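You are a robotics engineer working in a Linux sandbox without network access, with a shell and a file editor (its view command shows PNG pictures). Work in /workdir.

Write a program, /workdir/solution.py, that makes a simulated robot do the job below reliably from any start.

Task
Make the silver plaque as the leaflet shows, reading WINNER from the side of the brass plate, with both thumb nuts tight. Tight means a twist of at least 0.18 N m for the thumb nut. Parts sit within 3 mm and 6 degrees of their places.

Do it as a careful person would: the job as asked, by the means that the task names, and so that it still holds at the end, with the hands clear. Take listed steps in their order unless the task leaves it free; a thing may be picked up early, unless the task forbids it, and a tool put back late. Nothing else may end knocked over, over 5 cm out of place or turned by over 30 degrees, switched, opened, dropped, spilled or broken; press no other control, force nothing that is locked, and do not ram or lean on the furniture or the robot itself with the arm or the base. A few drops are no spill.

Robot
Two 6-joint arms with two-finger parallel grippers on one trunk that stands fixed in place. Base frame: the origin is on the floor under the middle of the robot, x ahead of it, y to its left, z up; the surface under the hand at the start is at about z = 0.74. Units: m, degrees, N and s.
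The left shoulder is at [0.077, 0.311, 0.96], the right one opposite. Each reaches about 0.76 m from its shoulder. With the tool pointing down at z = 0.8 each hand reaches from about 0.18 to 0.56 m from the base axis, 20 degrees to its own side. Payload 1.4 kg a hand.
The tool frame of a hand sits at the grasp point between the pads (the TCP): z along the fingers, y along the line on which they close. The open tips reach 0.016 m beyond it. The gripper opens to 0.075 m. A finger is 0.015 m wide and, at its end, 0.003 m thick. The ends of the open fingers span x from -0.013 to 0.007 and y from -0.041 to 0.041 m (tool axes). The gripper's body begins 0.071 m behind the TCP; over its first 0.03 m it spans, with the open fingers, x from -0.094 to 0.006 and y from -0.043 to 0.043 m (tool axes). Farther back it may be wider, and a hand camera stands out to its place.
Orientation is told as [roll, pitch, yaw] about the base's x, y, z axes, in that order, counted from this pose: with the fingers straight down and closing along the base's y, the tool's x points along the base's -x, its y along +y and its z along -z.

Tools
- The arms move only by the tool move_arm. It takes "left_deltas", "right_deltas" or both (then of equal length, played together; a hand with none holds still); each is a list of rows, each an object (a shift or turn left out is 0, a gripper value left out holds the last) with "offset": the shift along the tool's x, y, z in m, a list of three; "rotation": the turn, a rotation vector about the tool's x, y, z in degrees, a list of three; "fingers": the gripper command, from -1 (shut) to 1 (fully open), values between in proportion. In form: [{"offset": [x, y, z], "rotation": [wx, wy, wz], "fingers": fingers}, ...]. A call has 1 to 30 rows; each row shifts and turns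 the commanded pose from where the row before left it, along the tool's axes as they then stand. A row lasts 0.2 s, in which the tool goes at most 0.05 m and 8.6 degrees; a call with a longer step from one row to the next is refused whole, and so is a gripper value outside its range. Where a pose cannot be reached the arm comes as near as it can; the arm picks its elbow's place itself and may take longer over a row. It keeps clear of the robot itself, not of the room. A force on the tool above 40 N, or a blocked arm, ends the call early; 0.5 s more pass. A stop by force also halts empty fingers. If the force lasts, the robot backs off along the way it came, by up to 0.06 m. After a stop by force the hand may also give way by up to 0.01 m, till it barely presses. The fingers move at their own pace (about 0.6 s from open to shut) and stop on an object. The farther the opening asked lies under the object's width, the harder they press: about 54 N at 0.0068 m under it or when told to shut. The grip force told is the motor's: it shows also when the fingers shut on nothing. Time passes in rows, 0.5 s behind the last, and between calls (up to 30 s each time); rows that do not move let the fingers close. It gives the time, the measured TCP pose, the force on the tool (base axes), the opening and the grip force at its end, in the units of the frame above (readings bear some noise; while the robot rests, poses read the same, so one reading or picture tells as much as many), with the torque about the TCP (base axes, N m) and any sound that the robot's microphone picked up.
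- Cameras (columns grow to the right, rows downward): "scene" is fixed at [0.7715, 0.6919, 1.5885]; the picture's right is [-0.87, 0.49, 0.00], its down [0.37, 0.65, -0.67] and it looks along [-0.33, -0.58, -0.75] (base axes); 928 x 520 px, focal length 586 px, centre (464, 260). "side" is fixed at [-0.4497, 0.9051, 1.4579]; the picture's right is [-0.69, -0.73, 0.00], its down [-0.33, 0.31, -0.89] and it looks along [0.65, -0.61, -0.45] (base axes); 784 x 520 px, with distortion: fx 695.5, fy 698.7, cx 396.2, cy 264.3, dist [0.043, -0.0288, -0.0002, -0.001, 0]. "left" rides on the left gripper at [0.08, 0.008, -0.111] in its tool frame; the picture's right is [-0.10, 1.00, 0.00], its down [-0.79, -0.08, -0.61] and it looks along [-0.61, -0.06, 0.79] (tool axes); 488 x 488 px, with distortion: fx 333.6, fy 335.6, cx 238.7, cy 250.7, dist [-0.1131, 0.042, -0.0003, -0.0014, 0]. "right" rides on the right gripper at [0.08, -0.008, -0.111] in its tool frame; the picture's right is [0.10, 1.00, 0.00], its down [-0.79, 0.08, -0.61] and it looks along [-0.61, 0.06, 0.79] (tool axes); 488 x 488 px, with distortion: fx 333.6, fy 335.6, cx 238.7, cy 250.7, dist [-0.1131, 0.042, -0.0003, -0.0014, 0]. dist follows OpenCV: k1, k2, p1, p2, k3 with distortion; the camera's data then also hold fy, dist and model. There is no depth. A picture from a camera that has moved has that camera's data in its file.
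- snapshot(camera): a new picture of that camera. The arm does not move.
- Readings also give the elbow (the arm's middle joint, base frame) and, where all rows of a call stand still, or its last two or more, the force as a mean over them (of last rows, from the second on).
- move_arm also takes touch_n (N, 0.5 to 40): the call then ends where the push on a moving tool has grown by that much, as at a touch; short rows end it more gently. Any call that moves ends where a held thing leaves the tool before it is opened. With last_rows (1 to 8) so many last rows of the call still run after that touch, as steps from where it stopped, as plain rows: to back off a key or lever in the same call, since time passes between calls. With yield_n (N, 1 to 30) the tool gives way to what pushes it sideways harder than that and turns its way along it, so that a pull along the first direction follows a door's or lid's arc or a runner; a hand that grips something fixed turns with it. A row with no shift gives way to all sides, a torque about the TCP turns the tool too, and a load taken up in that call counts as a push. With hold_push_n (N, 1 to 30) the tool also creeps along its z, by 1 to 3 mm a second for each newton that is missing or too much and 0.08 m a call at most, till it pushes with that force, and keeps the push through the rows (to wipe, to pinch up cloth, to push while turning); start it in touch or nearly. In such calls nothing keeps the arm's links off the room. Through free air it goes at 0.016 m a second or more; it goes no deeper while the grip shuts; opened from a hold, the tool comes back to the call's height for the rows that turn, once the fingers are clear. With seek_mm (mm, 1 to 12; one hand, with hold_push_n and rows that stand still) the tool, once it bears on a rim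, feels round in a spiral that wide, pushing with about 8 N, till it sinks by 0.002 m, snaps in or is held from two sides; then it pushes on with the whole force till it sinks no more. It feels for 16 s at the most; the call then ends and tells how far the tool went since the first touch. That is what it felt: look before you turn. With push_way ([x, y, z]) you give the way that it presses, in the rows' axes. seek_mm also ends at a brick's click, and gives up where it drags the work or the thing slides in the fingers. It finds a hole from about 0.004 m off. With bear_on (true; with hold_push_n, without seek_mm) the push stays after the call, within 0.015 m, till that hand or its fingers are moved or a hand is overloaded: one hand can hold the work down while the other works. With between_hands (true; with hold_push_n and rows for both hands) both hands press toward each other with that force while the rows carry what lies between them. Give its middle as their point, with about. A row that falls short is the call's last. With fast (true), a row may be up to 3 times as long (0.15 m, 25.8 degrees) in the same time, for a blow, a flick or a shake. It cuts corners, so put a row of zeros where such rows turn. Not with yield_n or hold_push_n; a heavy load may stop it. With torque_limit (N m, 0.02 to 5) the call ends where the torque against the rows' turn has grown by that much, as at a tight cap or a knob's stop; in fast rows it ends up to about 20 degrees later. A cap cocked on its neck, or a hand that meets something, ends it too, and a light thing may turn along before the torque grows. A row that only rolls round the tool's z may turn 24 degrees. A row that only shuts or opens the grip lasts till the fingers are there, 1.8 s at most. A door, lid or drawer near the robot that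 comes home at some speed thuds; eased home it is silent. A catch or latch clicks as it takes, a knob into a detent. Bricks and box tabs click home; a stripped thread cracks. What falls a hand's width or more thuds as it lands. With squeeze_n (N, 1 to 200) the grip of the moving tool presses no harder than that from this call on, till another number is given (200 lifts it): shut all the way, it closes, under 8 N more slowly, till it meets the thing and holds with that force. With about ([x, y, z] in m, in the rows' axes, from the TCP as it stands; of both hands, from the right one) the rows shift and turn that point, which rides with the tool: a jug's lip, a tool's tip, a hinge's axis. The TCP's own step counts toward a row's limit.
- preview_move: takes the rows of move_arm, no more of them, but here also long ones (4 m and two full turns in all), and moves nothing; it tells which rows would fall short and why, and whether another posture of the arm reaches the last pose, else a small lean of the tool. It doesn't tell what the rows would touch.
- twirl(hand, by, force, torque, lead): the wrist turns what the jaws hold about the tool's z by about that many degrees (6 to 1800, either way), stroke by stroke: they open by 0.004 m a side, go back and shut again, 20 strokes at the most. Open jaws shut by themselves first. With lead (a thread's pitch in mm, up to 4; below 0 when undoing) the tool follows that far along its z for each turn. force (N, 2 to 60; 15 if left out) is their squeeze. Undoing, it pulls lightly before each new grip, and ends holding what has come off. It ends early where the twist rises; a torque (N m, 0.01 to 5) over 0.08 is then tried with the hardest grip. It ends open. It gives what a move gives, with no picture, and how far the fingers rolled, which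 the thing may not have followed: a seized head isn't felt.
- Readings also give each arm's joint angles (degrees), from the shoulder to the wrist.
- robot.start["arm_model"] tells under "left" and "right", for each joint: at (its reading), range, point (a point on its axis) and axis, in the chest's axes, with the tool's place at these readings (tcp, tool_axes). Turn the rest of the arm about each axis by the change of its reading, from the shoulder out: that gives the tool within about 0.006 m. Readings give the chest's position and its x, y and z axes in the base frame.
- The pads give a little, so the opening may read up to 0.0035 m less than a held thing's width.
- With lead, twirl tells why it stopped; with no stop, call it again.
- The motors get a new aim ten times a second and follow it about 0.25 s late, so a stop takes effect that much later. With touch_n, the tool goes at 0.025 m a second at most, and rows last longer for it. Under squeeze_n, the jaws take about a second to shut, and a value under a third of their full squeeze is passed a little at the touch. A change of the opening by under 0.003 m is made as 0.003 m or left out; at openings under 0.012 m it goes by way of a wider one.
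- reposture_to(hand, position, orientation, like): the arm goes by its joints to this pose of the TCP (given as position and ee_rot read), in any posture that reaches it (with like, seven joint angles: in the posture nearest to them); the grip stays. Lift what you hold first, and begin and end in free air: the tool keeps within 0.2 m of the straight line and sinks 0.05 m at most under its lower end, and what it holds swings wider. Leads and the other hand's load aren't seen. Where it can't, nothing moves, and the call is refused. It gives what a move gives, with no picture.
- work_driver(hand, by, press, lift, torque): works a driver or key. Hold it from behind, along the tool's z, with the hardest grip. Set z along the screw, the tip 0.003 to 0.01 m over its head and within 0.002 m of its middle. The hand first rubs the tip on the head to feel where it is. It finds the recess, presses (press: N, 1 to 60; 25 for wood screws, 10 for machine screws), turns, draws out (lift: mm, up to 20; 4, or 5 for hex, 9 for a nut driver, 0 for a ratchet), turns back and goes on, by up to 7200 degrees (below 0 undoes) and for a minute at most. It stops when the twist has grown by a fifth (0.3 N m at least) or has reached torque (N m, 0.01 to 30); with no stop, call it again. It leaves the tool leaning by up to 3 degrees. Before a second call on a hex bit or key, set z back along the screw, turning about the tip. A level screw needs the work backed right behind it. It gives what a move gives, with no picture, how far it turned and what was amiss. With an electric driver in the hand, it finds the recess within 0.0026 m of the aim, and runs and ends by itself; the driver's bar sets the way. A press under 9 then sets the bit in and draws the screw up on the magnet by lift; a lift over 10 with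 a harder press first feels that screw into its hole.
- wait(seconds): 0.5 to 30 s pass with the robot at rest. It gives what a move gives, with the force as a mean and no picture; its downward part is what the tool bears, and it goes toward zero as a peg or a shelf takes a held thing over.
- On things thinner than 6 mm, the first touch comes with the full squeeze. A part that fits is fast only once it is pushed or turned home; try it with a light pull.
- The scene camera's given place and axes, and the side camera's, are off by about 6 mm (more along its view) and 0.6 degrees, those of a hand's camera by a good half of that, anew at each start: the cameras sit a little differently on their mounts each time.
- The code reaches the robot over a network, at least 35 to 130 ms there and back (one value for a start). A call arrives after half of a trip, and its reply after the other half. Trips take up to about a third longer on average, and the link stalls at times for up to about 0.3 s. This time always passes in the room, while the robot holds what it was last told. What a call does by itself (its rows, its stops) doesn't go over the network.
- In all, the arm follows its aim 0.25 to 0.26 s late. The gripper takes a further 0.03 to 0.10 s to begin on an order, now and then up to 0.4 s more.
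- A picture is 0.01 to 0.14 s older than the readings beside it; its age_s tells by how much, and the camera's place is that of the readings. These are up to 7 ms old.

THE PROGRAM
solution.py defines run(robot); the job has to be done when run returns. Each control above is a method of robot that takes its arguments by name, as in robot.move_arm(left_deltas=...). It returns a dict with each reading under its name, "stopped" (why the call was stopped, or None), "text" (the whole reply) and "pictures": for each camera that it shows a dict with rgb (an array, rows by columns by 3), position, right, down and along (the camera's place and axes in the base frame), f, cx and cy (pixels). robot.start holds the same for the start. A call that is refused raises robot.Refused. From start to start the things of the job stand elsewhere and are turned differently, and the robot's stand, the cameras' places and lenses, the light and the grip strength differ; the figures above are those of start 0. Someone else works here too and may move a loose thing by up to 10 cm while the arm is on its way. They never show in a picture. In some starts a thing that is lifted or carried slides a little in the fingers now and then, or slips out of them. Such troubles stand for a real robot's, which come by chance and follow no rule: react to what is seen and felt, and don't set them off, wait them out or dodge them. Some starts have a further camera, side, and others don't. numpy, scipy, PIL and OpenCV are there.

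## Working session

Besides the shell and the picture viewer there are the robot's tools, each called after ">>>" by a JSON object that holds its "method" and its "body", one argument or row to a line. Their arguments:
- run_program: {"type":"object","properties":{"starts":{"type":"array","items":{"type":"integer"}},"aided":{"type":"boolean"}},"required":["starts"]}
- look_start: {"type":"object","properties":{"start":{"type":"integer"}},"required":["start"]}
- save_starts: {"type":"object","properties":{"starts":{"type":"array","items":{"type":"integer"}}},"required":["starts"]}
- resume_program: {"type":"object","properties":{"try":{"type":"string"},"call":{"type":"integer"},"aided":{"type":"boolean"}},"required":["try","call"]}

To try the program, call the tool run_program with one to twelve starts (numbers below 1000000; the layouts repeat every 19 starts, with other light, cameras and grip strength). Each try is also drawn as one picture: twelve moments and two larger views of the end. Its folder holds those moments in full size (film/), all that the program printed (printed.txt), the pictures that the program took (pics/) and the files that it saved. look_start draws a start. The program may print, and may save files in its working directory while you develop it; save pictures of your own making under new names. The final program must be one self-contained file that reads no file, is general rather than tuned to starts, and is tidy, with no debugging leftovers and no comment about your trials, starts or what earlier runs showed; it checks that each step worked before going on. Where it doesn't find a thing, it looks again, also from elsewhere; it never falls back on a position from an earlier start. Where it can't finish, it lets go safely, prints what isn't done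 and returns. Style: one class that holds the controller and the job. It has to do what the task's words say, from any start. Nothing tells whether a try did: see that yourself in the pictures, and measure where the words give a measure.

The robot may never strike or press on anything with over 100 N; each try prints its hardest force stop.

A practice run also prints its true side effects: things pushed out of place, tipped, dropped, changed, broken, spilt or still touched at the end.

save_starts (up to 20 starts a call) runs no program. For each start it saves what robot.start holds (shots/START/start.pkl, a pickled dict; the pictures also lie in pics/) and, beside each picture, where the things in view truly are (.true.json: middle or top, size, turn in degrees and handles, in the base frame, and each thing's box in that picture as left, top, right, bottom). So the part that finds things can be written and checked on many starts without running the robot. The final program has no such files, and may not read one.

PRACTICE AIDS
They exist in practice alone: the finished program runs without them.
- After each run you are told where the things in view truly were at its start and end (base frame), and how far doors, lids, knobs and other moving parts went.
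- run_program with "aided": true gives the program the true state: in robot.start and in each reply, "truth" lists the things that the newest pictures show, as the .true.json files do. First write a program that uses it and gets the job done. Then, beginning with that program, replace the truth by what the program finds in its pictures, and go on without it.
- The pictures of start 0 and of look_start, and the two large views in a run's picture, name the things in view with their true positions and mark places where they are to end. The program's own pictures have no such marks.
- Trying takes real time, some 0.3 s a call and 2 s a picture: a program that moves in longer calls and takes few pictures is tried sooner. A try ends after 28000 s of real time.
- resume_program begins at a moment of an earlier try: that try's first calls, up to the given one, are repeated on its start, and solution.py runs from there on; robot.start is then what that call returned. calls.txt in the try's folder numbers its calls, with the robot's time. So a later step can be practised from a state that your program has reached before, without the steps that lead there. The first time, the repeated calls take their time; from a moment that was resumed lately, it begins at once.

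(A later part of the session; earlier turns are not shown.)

```bash
cd /workdir; cat src/a_head.py src/b_shapes.py
```

```text
"""Builds the silver WINNER plaque.

The hand cameras track the parts by their edges. One Kalman filter holds the
poses of all parts together with the errors of both arms, so that the arms are
calibrated as they work. The base is lifted onto the strip rest, where the
hands reach it from straight above, and is carried home when it is finished.

Shapes are written in millimetres and degrees; poses are 4x4 matrices in metres.
A part's x runs the way that the plaque is read, its y up the letters.
"""
from contextlib import suppress
from functools import partial
from itertools import product
from types import SimpleNamespace

import cv2
import numpy as np
from scipy.spatial import ConvexHull
from scipy.spatial.transform import Rotation

MM, DEG = 1e-3, np.pi / 180
HANDS = ('left', 'right')
JOINTS = [0, 1, 3, 4, 5, 6]
UPRIGHT = np.array([0, 0, 0, 0, 90 * DEG, 0])
DOWN = np.diag([-1.0, 1, -1, 1])
TABLE = 0.74
OPEN = 75
LAG = np.array([0.28, 0.8, 0.7, 0.5, 0.45, 0.35]) * DEG
STIFFNESS = np.array([80, 80, 80, 13, 13, 13])
STUD, PITCH, STRIP = 168, 35, 8
ENDS = (-1, 1)
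STRIPS = ('backing', 'window')
BIG = (*STRIPS, 'base')
HOVER, REGRASP, TRIES = 32, 4, 6
HOME, FAR, NEAR = 171, 63, -12
TILES = {1: 'W', 2: 'I', 3: 'N', 4: 'N', 5: 'E', 6: 'R', 0: 'star', 7: 'star'}
NUT_GRIP, TWIST = 12, 0.42
RED, SILVER, BLUE, INK, BRASS, WOOD, ANY = range(7)


def shift(x=0, y=0, z=0):
    """A translation by millimetres."""
    pose = np.eye(4)
    pose[:3, 3] = x * MM, y * MM, z * MM
    return pose


def step(six):
    """The pose of a translation (m) and a rotation vector (rad)."""
    pose = np.eye(4)
    pose[:3, :3] = cv2.Rodrigues(np.array(six[3:], float))[0]
    pose[:3, 3] = six[:3]
    return pose


def turn(axis, degrees):
    """A rotation about 'x', 'y' or 'z'."""
    return step(np.eye(6)[3 + 'xyz'.index(axis)] * degrees * DEG)


def inv(pose):
    return np.linalg.inv(pose)


def gap(start, end):
    """The six numbers for which start @ step(six) is end."""
    pose = inv(start) @ end
    return np.r_[pose[:3, 3], cv2.Rodrigues(pose[:3, :3].copy())[0].ravel()]


def level(pose, height):
    """The pose laid flat, at a height in millimetres."""
    return shift(*pose[:2, 3] / MM, height) @ turn('z', np.arctan2(pose[1, 0], pose[0, 0]) / DEG)


def adjoint(pose):
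    """Maps a small step of a frame to that of a frame fixed to it at pose."""
    matrix = np.zeros((6, 6))
    matrix[:3, :3] = matrix[3:, 3:] = pose[:3, :3].T
    matrix[:3, 3:] = pose[:3, :3].T @ np.cross(np.eye(3), pose[:3, 3]).T
    return matrix


def spread(millimetres, degrees):
    """Standard deviations of a pose; each argument is one number or three."""
    return np.r_[np.ones(3) * millimetres * MM, np.ones(3) * degrees * DEG]


def turned(sigma, pose):
    """The covariance, in a pose's own axes, of deviations along its parent's axes."""
    axes = np.kron(np.eye(2), pose[:3, :3])
    return axes.T * sigma ** 2 @ axes


def carry(pose, points):
    return points @ np.swapaxes(pose[..., :3, :3], -1, -2) + pose[..., None, :3, 3]


def unit(vectors):
    return vectors / (np.linalg.norm(vectors, axis=-1, keepdims=True) + 1e-12)


def tilt_of(pose):
    """The angle in degrees between a pose's z and that of its parent."""
    return np.arccos(np.clip(pose[..., 2, 2], -1, 1)) / DEG


def lookup(image, pixels):
    """The image's values at an array of pixel positions."""
    pixels = np.asarray(pixels, np.float32)
    rows = pixels.reshape(-1, pixels.shape[-2], 2)
    values = cv2.remap(image, rows, None, cv2.INTER_LINEAR, borderMode=cv2.BORDER_REPLICATE)
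    return values.reshape(pixels.shape[:-1] + image.shape[2:])


def oblong(length, width, x=0, y=0, radius=0):
    corners = np.array([[1, -1], [1, 1], [-1, 1], [-1, -1]]) * [length / 2 - radius, width / 2 - radius]
    if radius:
        angles = (np.arange(4)[:, None] + np.linspace(-1, 0, 4)) * np.pi / 2
        corners = corners[:, None] + radius * np.stack([np.cos(angles), np.sin(angles)], -1)
    return corners.reshape(-1, 2) + [x, y]


def circle(radius, x=0, sides=16):
    """A polygon whose sides touch the circle."""
    angles = np.arange(sides) * 2 * np.pi / sides
    return radius / np.cos(np.pi / sides) * np.c_[np.cos(angles), np.sin(angles)] + [x, 0]


def edge(start, end, colour, spacing=3, seen=(0, 0, 0), unseen=(0, 0, 0), radius=0):
    """Samples of a straight edge that has the colour on its left.

    A row holds point, direction, the normal of a face that has to be seen, that of
    one that has to be unseen, the radius to which the edge is rounded, and colour.
    """
    start, end = np.array(start, float), np.array(end, float)
    count = max(1, round(np.linalg.norm(end - start) / spacing))
    return np.array([[*(start + (end - start) * (k + 0.5) / count) * MM, *unit(end - start),
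                      *seen, *unseen, radius * MM, colour] for k in range(count)])


def rim(outline, z, colour, spacing=3, hole=False, facing=1, radius=0):
    """Samples round a level face; a rounded rim shows only against what is behind it."""
    points = np.c_[outline, np.full(len(outline), z)][::-facing if hole else facing]
    return np.vstack([
        edge(a, b, colour, spacing, (0, 0, facing), np.cross(unit(b - a), (0, 0, bool(radius))), radius)
        for a, b in zip(points, np.roll(points, -1, 0))])


def barrel(x, radius, bottom, top, colour):
    """Samples of both outlines of an upright cylinder."""
    ends = [(x, 0, bottom), (x, 0, top)]
    return np.vstack([edge(*ends[::way], colour, 2, radius=radius) for way in (1, -1)])


def solid(corners):
    """The convex hull of the corners, as ten planes with outward normals."""
    planes = np.unique(ConvexHull(np.array(corners) * MM).equations.round(6), axis=0)
    return np.vstack([planes, np.tile([0, 0, 0, -1.0], (10 - len(planes), 1))])


def prism(outline, bottom, top):
    return solid([(x, y, z) for x, y in outline for z in (bottom, top)])


def cloud(outline, bottom, top, count=1):
    """Points round the lower and upper face of a prism."""
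    ring = np.vstack([np.linspace(a, b, count, endpoint=False) for a, b in zip(outline, np.roll(outline, -1, 0))])
    return np.array([(x, y, z) for x, y in ring for z in (bottom, top)]) * MM


def model(edges=(), solids=(), **more):
    return SimpleNamespace(edges=np.vstack([np.zeros((0, 14)), *edges]),
                           solids=np.array(solids).reshape(-1, 10, 4), **more)


STROKES = {
    'W': [[(-9, 10), (-4.5, -10), (0, 4), (4.5, -10), (9, 10)]],
    'I': [[(0, -10), (0, 10)], [(-4, 10), (4, 10)], [(-4, -10), (4, -10)]],
    'N': [[(-7, -10), (-7, 10), (7, -10), (7, 10)]],
    'E': [[(7, 10), (-6, 10), (-6, -10), (7, -10)], [(-6, 0), (4, 0)]],
    'R': [[(-6.5, -10), (-6.5, 10), (3, 10), (6.5, 7.5), (6.5, 2.5), (3, 0), (-6.5, 0)], [(0.5, 0), (7, -10)]],
    'T': [[(-8, 10), (8, 10)], [(0, 10), (0, -10)]],
    'L': [[(-6, 10), (-6, -10), (7, -10)]],
    'star': [],
}
TILE_GRID = np.array(list(product(np.linspace(-11, 11, 19), np.linspace(-13, 13, 23), [20]))) * MM
# Height, rear edge, front edge and thickness of a finger, from its tip to its root.
FINGER = np.array([(16, -7.5, 3, 2.5), (7, -14, 7, 4.2), (-12, -25, 8.5, 7.5), (-51, -49, 11.5, 24),
                   (-71, -55, 12, 24)])
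TIP_CORNERS = np.array([(-7.5, 0, 16), (3, 0, 16)]) * MM
PALM = [(oblong(106, 112, -41), -111, -69), (oblong(84, 84, -44.5), -200, -111), (oblong(34, 40, 88), -135, -103)]


def grip_pose(yaw, tilt):
    """The tool's pose with the middle of its pads at the origin; at zero it points down and closes along y."""
    return turn('z', yaw) @ turn('y', -tilt) @ DOWN @ shift(3, 0, -11)


def low_grip(x, height, yaw, tilt):
    """A grip whose lowest fingertip corner is at that height."""
    pose = grip_pose(yaw, tilt)
    return shift(x, 0, height) @ shift(z=-carry(pose, TIP_CORNERS)[:, 2].min() / MM) @ pose


def grasps(cases):
    """Gathers cases of the tool's pose, the width, a cost and whether the part can be fitted when held so."""
    return SimpleNamespace(**dict(zip(('poses', 'widths', 'costs', 'fitting'), map(np.array, zip(*cases)))))


def all_round(widths, height, lean):
    """Grasps from every side of a small part, for its width at each yaw."""
    return grasps((shift(z=height) @ grip_pose(yaw, tilt), width, min(abs(tilt), 60) / 40,
                   abs(tilt) <= lean and width == widths[0])
                  for yaw, width in widths.items() for tilt in (*range(-140, 141, 10), 180, 160, -160))


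def post_grasps(x, height, width):
    """Grasps of an upright round part of the base."""
    return grasps((low_grip(x, height, yaw, tilt), width, abs(tilt) / 60, True)
                  for yaw in range(0, 360, 10) for tilt in range(-50, 51, 5))


def tile_model(kind):
    """A blue tile with a raised sign, and the sign's pattern on TILE_GRID."""
    image = np.zeros((400, 400), np.uint8)
    for stroke in STROKES[kind]:
        cv2.polylines(image, [np.int32(np.round(np.array(stroke) * 10 + 200))], False, 1, 42)
    if kind == 'star':
        points = circle(1, sides=12)[:, ::-1] * np.tile([[12.4], [6]], (6, 1))
        cv2.fillPoly(image, [np.int32(np.round(points * 10 + 200))], 1)
    edges = [rim(oblong(26, 30), 16, BLUE, 2.5)]
    for contour in cv2.findContours(image, cv2.RETR_LIST, cv2.CHAIN_APPROX_NONE)[0]:
        outline = cv2.approxPolyDP(contour, 1.5, True)[::-1, 0] / 10 - 20
        edges.append(rim(outline, 20, INK, 2.5))
    pattern = lookup(cv2.GaussianBlur(np.float32(image), (0, 0), 7), TILE_GRID[:, :2] / MM * 10 + 200)
    return model(edges, [prism(oblong(26, 30), 0, 16), prism(oblong(21, 24), 16, 20)],
                 points=cloud(oblong(26, 30), 0, 16), middle=np.array([0, 0, 10 * MM]), rests=[np.eye(4)],
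                 pattern=unit(pattern - pattern.mean()), squeeze=20, weight=0.1,
                 grasps=all_round({0: 30, 90: 26, 180: 30, 270: 26}, 13, 30))


def strip_grasps(end, width):
    """Grasps across a strip near one of its ends, with the hand well clear of the middle."""
    cases = [(low_grip(end * x, 1.7, yaw, tilt), width, ((x - 140) / 40) ** 2 + (tilt / 40) ** 2, True)
             for x in range(90, 151, 10) for yaw in (0, 180) for tilt in range(-45, 46, 5)]
    return grasps(case for case in cases if (end * carry(case[0], PALM_POINTS)[:, 0] > 0.02).all())


def strip_model(length, width, colour, windows, weight):
    edges = [rim(oblong(length, width, radius=5), STRIP, colour, 7)]
    edges += [rim(circle(4.35, x), STRIP, colour, hole=True) for x in (-STUD, STUD)]
    edges += [rim(oblong(27, 31, (k - 3.5) * PITCH), STRIP, colour, 7, hole=True) for k in range(windows)]
    return model(edges, [prism(oblong(length, width), 0, STRIP)], weight=weight,
                 handles={end: strip_grasps(end, width) for end in ENDS})


def base_model(*strips):
    """The base with these strips on it; the origin lies on the wood, midway between the studs."""
    level = STRIP * len(strips)
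    edges = [rim(oblong(381.4, 91.6, y=-14), -4, WOOD, 7, radius=4), rim(oblong(114.4, 22.2, y=-47), 0.7, BRASS, 5)]
    foot = np.c_[oblong(381.4, 91.6, y=-14), np.full(4, -18)]
    edges += [edge(a, b, WOOD, 7, np.cross(unit(b - a), (0, 0, 1)), (0, 0, -1), 4)
              for a, b in zip(foot, np.roll(foot, -1, 0))]
    edges += [barrel(x, 3.8, level + 2, 24, BRASS) for x in (-STUD, STUD)]
    solids = [prism(oblong(390, 100, y=-14), -22, 0)] + [prism(circle(4, x, 8), 0, 28) for x in (-STUD, STUD)]
    for k, strip in enumerate(strips):
        edges.append(strip.edges + np.eye(14)[2] * k * STRIP * MM)
        solids.append(strip.solids[0] @ shift(z=-k * STRIP))
    return model(edges, solids, weight=8,
                 handles={end: post_grasps(end * STUD, max(3, level + 1.5), 8) for end in ENDS})


def nut_model():
    edges = [rim(circle(13.7, sides=24), 22, ANY), rim(circle(4.2), 22, ANY, hole=True),
             rim(circle(13.7, sides=24), 10, ANY, facing=-1), rim(circle(9), 0, ANY, facing=-1),
             rim(circle(4.2), 0, ANY, hole=True, facing=-1),
             rim(circle(13.7, sides=24), 10, ANY), rim(circle(9), 0, ANY),
             rim(circle(13.7, sides=24), 22, ANY, facing=-1),
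             barrel(0, 13.7, 11, 21, ANY), barrel(0, 9, 1, 9, ANY)]
    return model(edges, [prism(circle(12.8, sides=8), 10, 22), prism(circle(8.4, sides=8), 0, 10)],
                 points=np.vstack([cloud(circle(13.6, sides=12), 10, 22), cloud(circle(9, sides=12), 0, 10)]),
                 middle=np.array([0, 0, 14 * MM]), rests=[np.eye(4), turn('y', 90)], squeeze=30, weight=0.4,
                 grasps=all_round(dict.fromkeys(range(0, 360, 30), 27), NUT_GRIP, 0))


def finger_points(side, heights, count=2):
    sections = [[np.interp(-z, -FINGER[:, 0], column) for column in FINGER.T] for z in heights]
    return np.array([(x, side * y, z) for z, rear, front, thick in sections
                     for x in np.linspace(rear, front, count) for y in (0, thick)])


def jaws_model():
    """The outlines of the open fingers as the hand's own camera sees them."""
    edges = []
    for side in (-1, 1):
        line = [(-39, 0, -35), (-25, 0, -12), (-14, 0, 7), (-7.5, 0, 16), (3, 0, 16),
                (3, 1.9, 16), (3.3, 3, 14.5), (6, 4.2, 7), (6, 7.5, -12), (6, 17, -35)]
        line = (np.array(line) + [0, OPEN / 2, 0]) * [1, side, 1]
        edges += [edge(a, b, ANY, 2) for a, b in zip(line, line[1:])]
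    return model(edges)


FINGER_POINTS = finger_points(1, (16, 11, 6, 0, -8, -18, -32, -51), 5) * MM
PALM_POINTS = np.vstack([cloud(*part, 4) for part in PALM])
TILE_TURNS = np.array(
    [turn('z', yaw) for yaw in range(0, 360, 8)]
    + [turn('z', way) @ turn('x', 24) @ turn('z', yaw) for way in range(0, 360, 45) for yaw in range(0, 360, 10)]
    + [turn('z', way) @ turn('x', 90) @ turn('z', yaw) for way in range(0, 360, 12) for yaw in range(0, 360, 90)])
NUT_TURNS = np.array([np.eye(4), turn('y', 180)]
                     + [turn('z', way) @ turn('y', tilt) for way in range(0, 360, 24) for tilt in (65, 90)])
NUT_HANDLES = {end: post_grasps(end * STUD, 25, 27) for end in ENDS}
SPIRAL = [shift(radius * np.cos(k * np.pi / 3), radius * np.sin(k * np.pi / 3), 4 - k / 5)
          for k, radius in enumerate(np.interp(range(21), (0, 6, 15, 20), (1.5, 4, 4, 0)))]
# A dipped tile's way into the window's corner: inset, height, lean and press, row by row.
SLIDE = np.vstack([np.linspace((2, -4, 7, 0.5), (-4.5, -4, 7, 0.9), 6),
                   np.linspace((-4, -4, 6, 1), (-3, -6, 0, 1.5), 5),
                   np.linspace((-2, -7, 0, 1.5), (0, -8, 0, 1.5), 3)])
SLACK = spread(0.5, 0.12)
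EDGE_BLOOM = np.array([0.2, 0.27, 0, 0.2, 0, 0, 0])
MODELS = {kind: tile_model(kind) for kind in STROKES}
MODELS.update(
    nut=nut_model(), jaws=jaws_model(), camera=model(),
    backing=strip_model(376, 58, RED, 0, 0.5), window=strip_model(368, 50, SILVER, 8, 0.3),
    rest=model(solids=[prism(bar, 0, 12) for bar in (oblong(12, 150, -147), oblong(12, 150, 147), oblong(294, 12))]),
    mat=model(solids=[prism(oblong(720, 560, y=175), -9, 0), prism(oblong(1800, 800, y=280), -40, -9)]),
    leaflet=model(solids=[solid([(x, y, z) for x in (-212, 212) for y, z in ((252, 0), (445, 268), (460, 0))])]),
    palm=model(solids=[prism(*part) for part in PALM[:2]]), guard=model(solids=[prism(oblong(230, 130), -290, -65)]))
MODELS.update({f'base {count}': base_model(*[MODELS[name] for name in STRIPS[:count]]) for count in range(3)})
MODELS.update({f'finger {side}': model(solids=[solid(finger_points(side, FINGER[k:k + 2, 0])) for k in range(4)])
               for side in (-1, 1)})
```

```bash
cd /workdir; cat src/c_core.py src/d_vision.py
```

```text
class PlaqueMaker:
    """The controller and the job."""

    def __init__(self, robot):
        self.robot = robot
        self.state = robot.start
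        self.random = np.random.default_rng(0)
        self.errors, self.cov = np.zeros(0), np.zeros((0, 0))
        self.arms, self.things, self.spare, self.found = {}, {}, [], 0
        self.missed = {}
        self.burden, self.holds = None, {}
        for hand in HANDS:
            self.model_arm(hand)

    # ------------------------------------------------------------------ arms

    def model_arm(self, hand):
        """Sets up an arm's geometry, its unknown errors and what rides on its hand."""
        start = self.robot.start
        data = start['arm_model'][hand]
        chest, home = np.eye(4), np.eye(4)
        chest[:3] = np.array([*start['chest axes'], start['chest position']]).T
        home[:3] = np.array([*data['tool_axes'], data['tcp']]).T
        home = step(gap(np.eye(4), chest @ home))
        sigma = np.r_[np.full(6, 2.5 * DEG), np.array([0, 0.1, 0.15, 0.7, 1, 0.5]) * DEG, np.full(6, 0.08 * DEG),
                      spread(8, 0.7), SLACK]
        arm = self.arms[hand] = SimpleNamespace(
            home=home, zero=np.array(data['at'])[JOINTS] * DEG, limits=np.array(data['range'])[JOINTS] * DEG,
            points=carry(chest, np.array(data['point'])[JOINTS]),
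            axes=unit(np.array(data['axis'])[JOINTS] @ chest[:3, :3].T),
            slots=self.allot(sigma), lag=LAG.copy(), weight=0, trim=np.zeros(2), side=1 if hand == 'left' else -1)
        tool, axes, points = self.chain(hand, UPRIGHT)
        wrist = np.r_[points[5, :2], points[4, 2]]
        upper, fore = points[2] - points[1], points[3] - points[2]
        arm.shape = SimpleNamespace(
            foot=np.r_[points[0, :2], points[1, 2]], shoulder=points[1, 0] - points[0, 0],
            upper=np.hypot(*upper[::2]), fore=np.hypot(*fore[::2]), bend=np.arctan2(*fore[::2]),
            link=wrist[2] - points[3, 2], wrist=inv(tool) @ np.r_[wrist, 1], sense=np.sign(axes.sum(1)))
        arm.q = arm.looked = self.read_joints(hand)
        arm.aim = arm.q.copy()
        picture = start['pictures'][hand]
        camera = np.eye(4)
        camera[:3] = np.array([picture[key] for key in ('right', 'down', 'along', 'position')]).T
        mount = step(gap(self.read_pose(hand), camera))
        self.add(f'{hand} camera', 'camera', hand, mount, spread(3.5, 0.4))
        for kind in ('palm', 'guard', 'jaws', 'finger -1', 'finger 1'):
            self.add(f'{hand} {kind}', kind, hand, np.eye(4), np.zeros(6))
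        self.take_readings(hand)

    def read_pose(self, hand):
        roll, pitch, yaw = self.state[f'{hand}_ee_rot']
        pose = turn('z', yaw) @ turn('y', pitch) @ turn('x', roll) @ DOWN
        pose[:3, 3] = self.state[f'{hand}_position']
        return pose

    def read_joints(self, hand):
        """The joint readings, refined by the finer reading of the tool's pose."""
        q = np.array(self.state[f'{hand}_joint angles'])[JOINTS] * DEG
        return self.solve(lambda angles: self.nominal(hand, angles), self.read_pose(hand), q)[0]

    def take_readings(self, hand):
        arm = self.arms[hand]
        arm.q = self.read_joints(hand)
        arm.push = np.tanh((arm.aim - arm.q) / (0.1 * DEG))
        arm.opening = self.state[f'{hand}_gripper_width'] / MM
        arm.tool = None
        for side in (-1, 1):
            self.things[f'{hand} finger {side}'].local = shift(y=side * arm.opening / 2)

    def chain(self, hand, q):
        """The tool's pose and the joints' axes and points at these angles."""
        arm = self.arms[hand]
        pose, axes, points = np.eye(4), np.zeros((6, 3)), np.zeros((6, 3))
        for k in range(6):
            axes[k] = pose[:3, :3] @ arm.axes[k]
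            points[k] = pose[:3, :3] @ arm.points[k] + pose[:3, 3]
            joint = np.eye(4)
            joint[:3, :3] = cv2.Rodrigues(arm.axes[k] * (q[k] - arm.zero[k]))[0]
            joint[:3, 3] = arm.points[k] - joint[:3, :3] @ arm.points[k]
            pose = pose @ joint
        return pose @ arm.home, axes, points

    def nominal(self, hand, q):
        """The tool's pose as the robot reckons it, and its Jacobian in the tool's axes."""
        pose, axes, points = self.chain(hand, q)
        return pose, np.c_[np.cross(axes, pose[:3, 3] - points) @ pose[:3, :3], axes @ pose[:3, :3]].T

    def actual(self, hand, q, push=0):
        """The tool's true pose, with its Jacobian by the arm's errors.

        These are, six of each: the joints' offsets, their sag under the arm's weight,
        their backlash, the misplacement of the arm's foot, and a slack that fades.
        """
        arm = self.arms[hand]
        offset, sag, backlash, foot, slack = self.errors[arm.slots].reshape(5, 6)
        pose, axes, points = self.chain(hand, q)
        centres = np.array([(points[1] + points[2]) / 2, (points[2] + points[3]) / 2, points[3], points[4],
                            *carry(pose, np.array([(-0.04, 0, -0.1), (0, 0, 0)]))])
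        weights = np.triu(np.ones((6, 6)), -1) * [15, 10, 4.5, 4, 7.5, arm.weight]
        levers = weights @ centres - weights.sum(1)[:, None] * points
        load = axes[:, 1] * levers[:, 0] - axes[:, 0] * levers[:, 1]
        pose, jacobian = self.nominal(hand, q + offset + sag * load + backlash * push)
        stand = step(np.r_[arm.shape.foot, 0, 0, 0])
        reach = inv(stand) @ pose
        return (stand @ step(foot) @ reach @ step(slack),
                np.c_[jacobian, jacobian * load, jacobian * push, adjoint(reach), np.eye(6)])

    @staticmethod
    def solve(forward, target, q):
        """The angles near q at which forward gives the target, and what is left of the gap."""
        scale = np.array([1, 1, 1, 0.3, 0.3, 0.3])
        for _ in range(20):
            pose, jacobian = forward(q)
            error, jacobian = gap(pose, target) * scale, jacobian[:, :6] * scale[:, None]
            if np.abs(error).max() < 2e-5:
                break
            change = np.linalg.solve(jacobian.T @ jacobian + 2e-5 * np.eye(6), jacobian.T @ error)
            q = q + change * min(1, 0.3 / np.abs(change).max())
        return q, np.linalg.norm(error)

    def postures(self, hand, poses):
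        """Rough angles for an array of true tool poses, and a cost that is infinite out of reach."""
        arm = self.arms[hand]
        shape = arm.shape
        offset, _, _, foot, _ = self.errors[arm.slots].reshape(5, 6)
        poses = inv(step(np.r_[shape.foot, 0, 0, 0]) @ step(foot)) @ poses
        wrist = (poses @ shape.wrist)[..., :3]
        bearing = np.arctan2(wrist[..., 1], wrist[..., 0])
        cos, sin = np.cos(bearing)[..., None], np.sin(bearing)[..., None]
        ahead = poses[..., 0, :3] * cos + poses[..., 1, :3] * sin
        across = poses[..., 1, :3] * cos - poses[..., 0, :3] * sin
        pitch = np.arctan2(ahead[..., 2], poses[..., 2, 2]) % (2 * np.pi)
        out = np.hypot(wrist[..., 0], wrist[..., 1]) - shape.shoulder - shape.link * np.sin(pitch)
        up = wrist[..., 2] - shape.link * np.cos(pitch)
        span = np.hypot(out, up)
        elbow = np.arccos(np.clip((span ** 2 - shape.upper ** 2 - shape.fore ** 2)
                                  / (2 * shape.upper * shape.fore), -1, 1))
        shoulder = np.arctan2(out, up) - np.arctan2(shape.fore * np.sin(elbow),
                                                    shape.upper + shape.fore * np.cos(elbow))
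        q = np.stack([bearing, shoulder, elbow - shape.bend, pitch - shoulder - elbow + shape.bend,
                      -np.arcsin(np.clip(across[..., 2], -1, 1)), np.arctan2(across[..., 0], across[..., 1])], -1)
        q = q * shape.sense + UPRIGHT - offset
        room = np.minimum(q - arm.limits[:, 0], arm.limits[:, 1] - q).min(-1) / DEG
        spare = (shape.upper + shape.fore - span) / MM
        cost = np.exp(-np.maximum(room, 0) / 8) + 2 * np.exp(-np.maximum(spare, 0) / 18) \
            + 0.5 * (q[..., 4] - np.pi / 2) ** 2
        return q, np.where((room > 4) & (spare > 5) & (span > 0.16) & (out > 0.08), cost, np.inf)

    def angles(self, hand, pose, push=0):
        """The joint readings at which the tool truly has this pose, or the nearest that can be had."""
        arm = self.arms[hand]
        q = self.postures(hand, pose)[0]
        q[2] = max(q[2], 5 * DEG - arm.shape.bend)
        q = self.solve(lambda angles: self.actual(hand, angles, push), pose, q)[0]
        return self.bounded(hand, q)

    def bounded(self, hand, q):
        arm = self.arms[hand]
        lower = arm.limits[:, 0] + 0.5 * DEG
        lower[2] = 8 * DEG - arm.shape.bend
        return np.clip(q, lower, arm.limits[:, 1] - 0.5 * DEG)

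    # ------------------------------------------------------------- estimator

    def allot(self, sigma):
        """Room in the filter for further unknowns."""
        size = len(self.errors)
        self.errors = np.pad(self.errors, (0, len(sigma)))
        self.cov = np.pad(self.cov, (0, len(sigma))) + np.diag(np.pad(sigma, (size, 0)) ** 2)
        return slice(size, size + len(sigma))

    def add(self, name, kind, parent, local, sigma):
        slots = self.spare.pop() if self.spare else self.allot(np.zeros(6))
        self.things[name] = SimpleNamespace(kind=kind, model=MODELS[kind], slots=slots)
        self.attach(name, parent, sigma, local)

    def forget(self, name):
        self.spare.append(self.things.pop(name).slots)

    def attach(self, name, parent, sigma, local=None):
        """Lets a thing ride on a new parent, forgetting what tied it to the rest."""
        thing = self.things[name]
        thing.local = inv(self.where(parent)) @ self.where(name) if local is None else local
        thing.parent = parent
        self.cov[thing.slots, :] = self.cov[:, thing.slots] = 0
        self.loosen(name, sigma)

    def loosen(self, name, sigma):
        """Adds doubt to a thing's pose, given along its parent's axes."""
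        thing = self.things[name]
        self.cov[thing.slots, thing.slots] += turned(sigma, thing.local)

    def tool(self, hand):
        arm = self.arms[hand]
        if arm.tool is None:
            arm.tool = self.actual(hand, arm.q, arm.push)
        return arm.tool

    def where(self, name):
        """The pose of a thing or of a hand's tool in the base frame."""
        if name is None:
            return np.eye(4)
        if name in HANDS:
            return self.tool(name)[0]
        return self.where(self.things[name].parent) @ self.things[name].local

    def sensitivity(self, name):
        """How a pose changes, in its own axes, with the filter's unknowns."""
        jacobian = np.zeros((6, len(self.errors)))
        if name in HANDS:
            jacobian[:, self.arms[name].slots] = self.tool(name)[1]
        elif name is not None:
            thing = self.things[name]
            jacobian = adjoint(thing.local) @ self.sensitivity(thing.parent)
            jacobian[:, thing.slots] += np.eye(6)
        return jacobian

    def relative(self, origin, name):
        """A thing's pose in another's frame, with its Jacobian."""
        pose = inv(self.where(origin)) @ self.where(name)
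        return pose, self.sensitivity(name) - adjoint(pose) @ self.sensitivity(origin)

    def update(self, jacobian, information, pull):
        """Takes in a measurement of a pose, given in information form."""
        shared = self.cov @ jacobian.T
        gain = shared @ np.linalg.inv(np.eye(6) + information @ jacobian @ shared)
        self.cov -= gain @ information @ shared.T
        self.cov = (self.cov + self.cov.T) / 2
        change = gain @ pull
        for arm in self.arms.values():
            self.errors[arm.slots] += change[arm.slots]
            arm.tool = None
        for thing in self.things.values():
            thing.local = thing.local @ step(change[thing.slots])

    def fade_slack(self, hand):
        """What was learnt about an arm's slack holds only near where it was learnt."""
        arm = self.arms[hand]
        keep = np.exp(-np.sqrt(np.abs(arm.q - arm.looked).max() / (25 * DEG)))
        slots = slice(arm.slots.stop - 6, arm.slots.stop)
        self.errors[slots] *= keep
        self.cov[slots, :] *= keep
        self.cov[:, slots] *= keep
        self.cov[slots, slots] += np.diag(SLACK ** 2) * (1 - keep ** 2)
        arm.looked, arm.tool = arm.q, None

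    def root(self, name):
        """The hand that a thing rides on, if any."""
        while name in self.things:
            name = self.things[name].parent
        return name

    def planes(self, names, origin=None):
        """The solids of these things, as planes in the frame of origin."""
        frame = self.where(origin)
        return np.concatenate([np.zeros((0, 10, 4))] + [
            self.things[name].model.solids @ (inv(self.where(name)) @ frame) for name in names])

    # ---------------------------------------------------------- edge fitting

    @staticmethod
    def make_view(hand, picture):
        """A picture with one image for each colour that edges are sought in."""
        rgb = np.float32(picture['rgb'])
        r, g, b = np.moveaxis(rgb, 2, 0)
        layers = [r - np.maximum(g, b), rgb.min(2), b - (r + g) / 2, r, g - b - np.abs(r - g) / 2, r - g, rgb]
        lens = np.array([[picture['f'], 0, picture['cx']], [0, picture['fy'], picture['cy']], [0, 0, 1]])
        return SimpleNamespace(hand=hand, camera=f'{hand} camera', rgb=rgb, lens=lens, soft={},
                               dist=np.array(picture['dist'], float), size=np.array(rgb.shape[1::-1]),
                               layers=[np.ascontiguousarray(np.maximum(layer, 0)) for layer in layers])

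    @staticmethod
    def project(view, points):
        x, y = np.moveaxis(points[..., :2] / np.maximum(points[..., 2:], 1e-3), -1, 0)
        k1, k2, p1, p2 = view.dist[:4]
        square = np.minimum(x * x + y * y, 2)
        gain = 1 + k1 * square + k2 * square ** 2
        bent = np.stack([x * gain + 2 * p1 * x * y + p2 * (square + 2 * x * x),
                         y * gain + 2 * p2 * x * y + p1 * (square + 2 * y * y)], -1)
        return bent * np.diag(view.lens)[:2] + view.lens[:2, 2]

    def back_project(self, view, pixels, height):
        """The points at this height in the base frame that the pixels show."""
        rays = cv2.undistortPoints(np.array(pixels, float).reshape(-1, 1, 2), view.lens, view.dist)[:, 0]
        camera = self.where(view.camera)
        rays = np.c_[rays, np.ones(len(rays))] @ camera[:3, :3].T
        return camera[:3, 3] + rays * (height - camera[2, 3]) / np.minimum(rays[:, 2:], -0.02)

    @staticmethod
    def hidden(points, planes, margin=0.0, skin=3 * MM):
        """Which points the solids hide from the origin; a margin makes the solids larger."""
        if not len(planes) or not len(points):
            return np.zeros(len(points), bool)
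        slope = np.einsum('nk,hpk->nhp', points, planes[..., :3]) + 1e-12
        crossing = (margin - planes[..., 3]) / slope
        enter = np.where(slope < 0, crossing, 0).max(2)
        leave = np.where(slope > 0, crossing, np.inf).min(2)
        return (enter < np.minimum(leave, 1 - skin / np.linalg.norm(points, axis=1, keepdims=True))).any(1)

    def blockers(self, view, name=None):
        """The solids of the hands, and those of all else but the named thing, in the camera's frame."""
        hands = [other for other, thing in self.things.items() if thing.kind in ('palm', 'finger -1', 'finger 1')]
        others = [other for other, thing in self.things.items()
                  if other not in (name, *hands) and thing.kind != 'guard']
        return self.planes(hands, view.camera), self.planes(others, view.camera)

    def trace(self, view, edges, pose):
        """Edge samples in the camera's frame, their pixels, and their outward normals in the picture."""
        points, along = carry(pose, edges[:, :3]), edges[:, 3:6] @ pose[:3, :3].T
        points = points + unit(np.cross(points, along)) * edges[:, 12:13]
        pixels = self.project(view, points)
        tangents = unit(self.project(view, points + 0.1 * MM * along) - pixels)
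        return points, pixels, tangents[:, ::-1] * [-1, 1]

    @staticmethod
    def slopes(view, pose, points, normals):
        """How far the pixels go along the normals for a step of the pose."""
        depth = points[:, 2:]
        pull = np.c_[normals, -(normals * points[:, :2]).sum(1, keepdims=True) / depth] * view.lens[0, 0] / depth
        return np.c_[pull @ pose[:3, :3], np.cross(points - pose[:3, 3], pull) @ pose[:3, :3]]

    def visible(self, view, shape, pose, blockers):
        """The edge samples that the picture should show."""
        edges = shape.edges
        points, pixels, _ = self.trace(view, edges, pose)
        sight = unit(points) @ pose[:3, :3]
        seen, unseen = edges[:, 6:9], edges[:, 9:12]
        shown = (points[:, 2] > 0.03) & (pixels > 5).all(1) & (pixels < view.size - 6).all(1)
        shown &= (sight * seen).sum(1) <= -0.2 * np.abs(seen).max(1)
        shown &= (sight * unseen).sum(1) >= 0.1 * np.abs(unseen).max(1)
        for planes, margin in ((shape.solids @ inv(pose), -0.6 * MM), (blockers[0], 0.3 * MM), (blockers[1], 0)):
            shown[shown] = ~self.hidden(points[shown], planes, margin)
        return edges[shown]

    @staticmethod
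    def contrast(colour, inside, outside):
        """How much two values differ, as a share of their level, in the way that an edge should."""
        if colour == ANY:
            return np.linalg.norm(inside - outside, axis=-1) / (np.maximum(inside, outside).max(-1) + 30)
        return (inside - outside) / (np.maximum(inside, outside) + 12)

    def hunt(self, view, edges, pose, cov):
        """The pose that suits the picture best among ever closer random tries."""
        root = np.linalg.cholesky(cov + 1e-14 * np.eye(6))
        edges = edges[::len(edges) // 100 + 1]
        best, scale = np.zeros(6), 1.25
        for _ in range(5):
            now = pose @ step(root @ best)
            points, pixels, normals = self.trace(view, edges, now)
            moves = np.stack([self.slopes(view, now, points, np.tile(axis, (len(edges), 1))) @ root
                              for axis in np.eye(2)], 1)
            blur = scale * np.sqrt((moves ** 2).sum((1, 2)).mean())
            if blur < 1.5:
                break
            tries = self.random.normal(size=(int(np.clip(8 * blur ** 2, 300, 9000)), 6)) * scale
            tries[0] = 0
            spots = np.float32(pixels + (tries @ moves.reshape(-1, 6).T).reshape(len(tries), -1, 2))
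            reach = int(np.clip(blur / 6, 2, 5))
            score = -0.004 * len(edges) * ((best + tries) ** 2).sum(1)
            for colour in np.unique(edges[:, 13]).astype(int):
                if (colour, reach) not in view.soft:
                    view.soft[colour, reach] = cv2.GaussianBlur(view.layers[colour], (0, 0), reach / 2)
                chosen = edges[:, 13] == colour
                sides = [lookup(view.soft[colour, reach], spots[:, chosen] + way * reach * normals[chosen])
                         for way in (-1, 1)]
                score += np.minimum(self.contrast(colour, *sides), 0.35 if colour == ANY else 0.7).sum(1)
            best, scale = best + tries[score.argmax()], scale * 0.4
        return pose @ step(root @ best)

    def seek_edges(self, view, edges, pose, radius):
        """Where the picture has each edge within a radius of pixels, and whether it has it at all."""
        _, pixels, normals = self.trace(view, edges, pose)
        offsets = np.arange(-radius - 2.5, radius + 2.6, 0.5)
        lines = pixels[:, None] + normals[:, None] * offsets[:, None]
        offsets, found = offsets[5:-5], np.zeros(len(edges), bool)
        for colour in np.unique(edges[:, 13]).astype(int):
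            chosen = np.flatnonzero(edges[:, 13] == colour)
            along = (normals[chosen, ::-1] * [0.7, -0.7])[:, None]
            profile = sum(lookup(view.layers[colour], lines[chosen] + k * along) for k in (-1, 0, 1)) / 3
            drop = profile[:, :-2] - profile[:, 2:]
            drop = np.linalg.norm(drop, axis=-1) if colour == ANY else np.maximum(drop, 0)
            wide = self.contrast(colour, profile[:, 1:-9], profile[:, 9:-1])
            peak = (drop[:, 4:-4] * np.clip(wide, 0, 0.5) * np.exp(-0.7 * (offsets / radius) ** 2)).argmax(1)
            rows = np.arange(len(chosen))
            near = drop[rows[:, None], peak[:, None] + np.arange(9)]
            weights = np.maximum(near - 0.3 * near[:, 4:5], 0)
            place = offsets[peak] + weights @ np.linspace(-2, 2, 9) / (weights.sum(1) + 1e-9)
            pixels[chosen] += normals[chosen] * (place - EDGE_BLOOM[colour])[:, None]
            found[chosen] = (near[:, 4] > 3) & (wide[rows, peak] > (0.1 if colour == ANY else 0.25))
        return pixels, normals, found

    def fit(self, view, shape, expected, cov, blockers):
        """Fits a model to the picture; None if too little of it is in sight."""
        edges = self.visible(view, shape, expected, blockers)
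        if len(edges) < 14:
            return None
        pose = self.hunt(view, edges, expected, cov)
        prior = np.linalg.inv(cov + np.diag(spread(0.02, 0.005) ** 2))
        edges = self.visible(view, shape, pose, blockers)
        if len(edges) < 14:
            return None
        for radius in (4, 3, 2, 2):
            targets, normals, found = self.seek_edges(view, edges, pose, radius)
            for _ in range(3):
                points, pixels, _ = self.trace(view, edges, pose)
                misses = ((pixels - targets) * normals).sum(1)
                slopes = self.slopes(view, pose, points, normals)
                weights = found / (1 + (misses / (0.3 * radius)) ** 2) / (0.3 ** 2 * max(1, found.sum() / 30))
                information, gradient = slopes.T * weights @ slopes, slopes.T * weights @ misses
                moved = gap(expected, pose)
                pose = pose @ step(-np.linalg.solve(information + prior, gradient + prior @ moved))
        good = found & (np.abs(misses) < 1)
        outline = good[edges[:, 13] == BLUE]
        share = min(good.mean(), outline.mean() + 0.15) if len(outline) > 12 else good.mean()
        return SimpleNamespace(pose=pose, information=information, pull=information @ moved - gradient,
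                               share=share, count=good.sum(), strain=moved @ prior @ moved,
                               edges=edges, targets=targets, normals=normals, misses=misses, found=found)

    def track(self, view, name, doubt=None):
        """Corrects the filter by a thing's look: True if seen, False if missing, None if out of sight."""
        thing = self.things[name]
        expected, jacobian = self.relative(view.camera, name)
        blockers = self.blockers(view, name)
        if thing.kind == 'jaws':
            blockers = blockers[0][:0], blockers[1][:0]
        cov = jacobian @ self.cov @ jacobian.T + (0 if doubt is None else turned(doubt, thing.local))
        result = self.last = self.fit(view, thing.model, expected, cov, blockers)
        if result is None:
            return None
        if result.share < (0.5 if doubt is None else 0.6) or result.count < 12 or result.strain > 35:
            return False
        if thing.kind in STROKES and len(result.edges) > 0.7 * len(thing.model.edges):
            likeness = self.likeness(view, result.pose)
            if list(STROKES)[likeness.argmax()] != thing.kind:
                return False
        if doubt is not None:
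            thing.local = thing.local @ inv(expected) @ result.pose
            self.loosen(name, doubt)
            return self.track(view, name)
        self.update(jacobian, result.information, result.pull)
        return True
```

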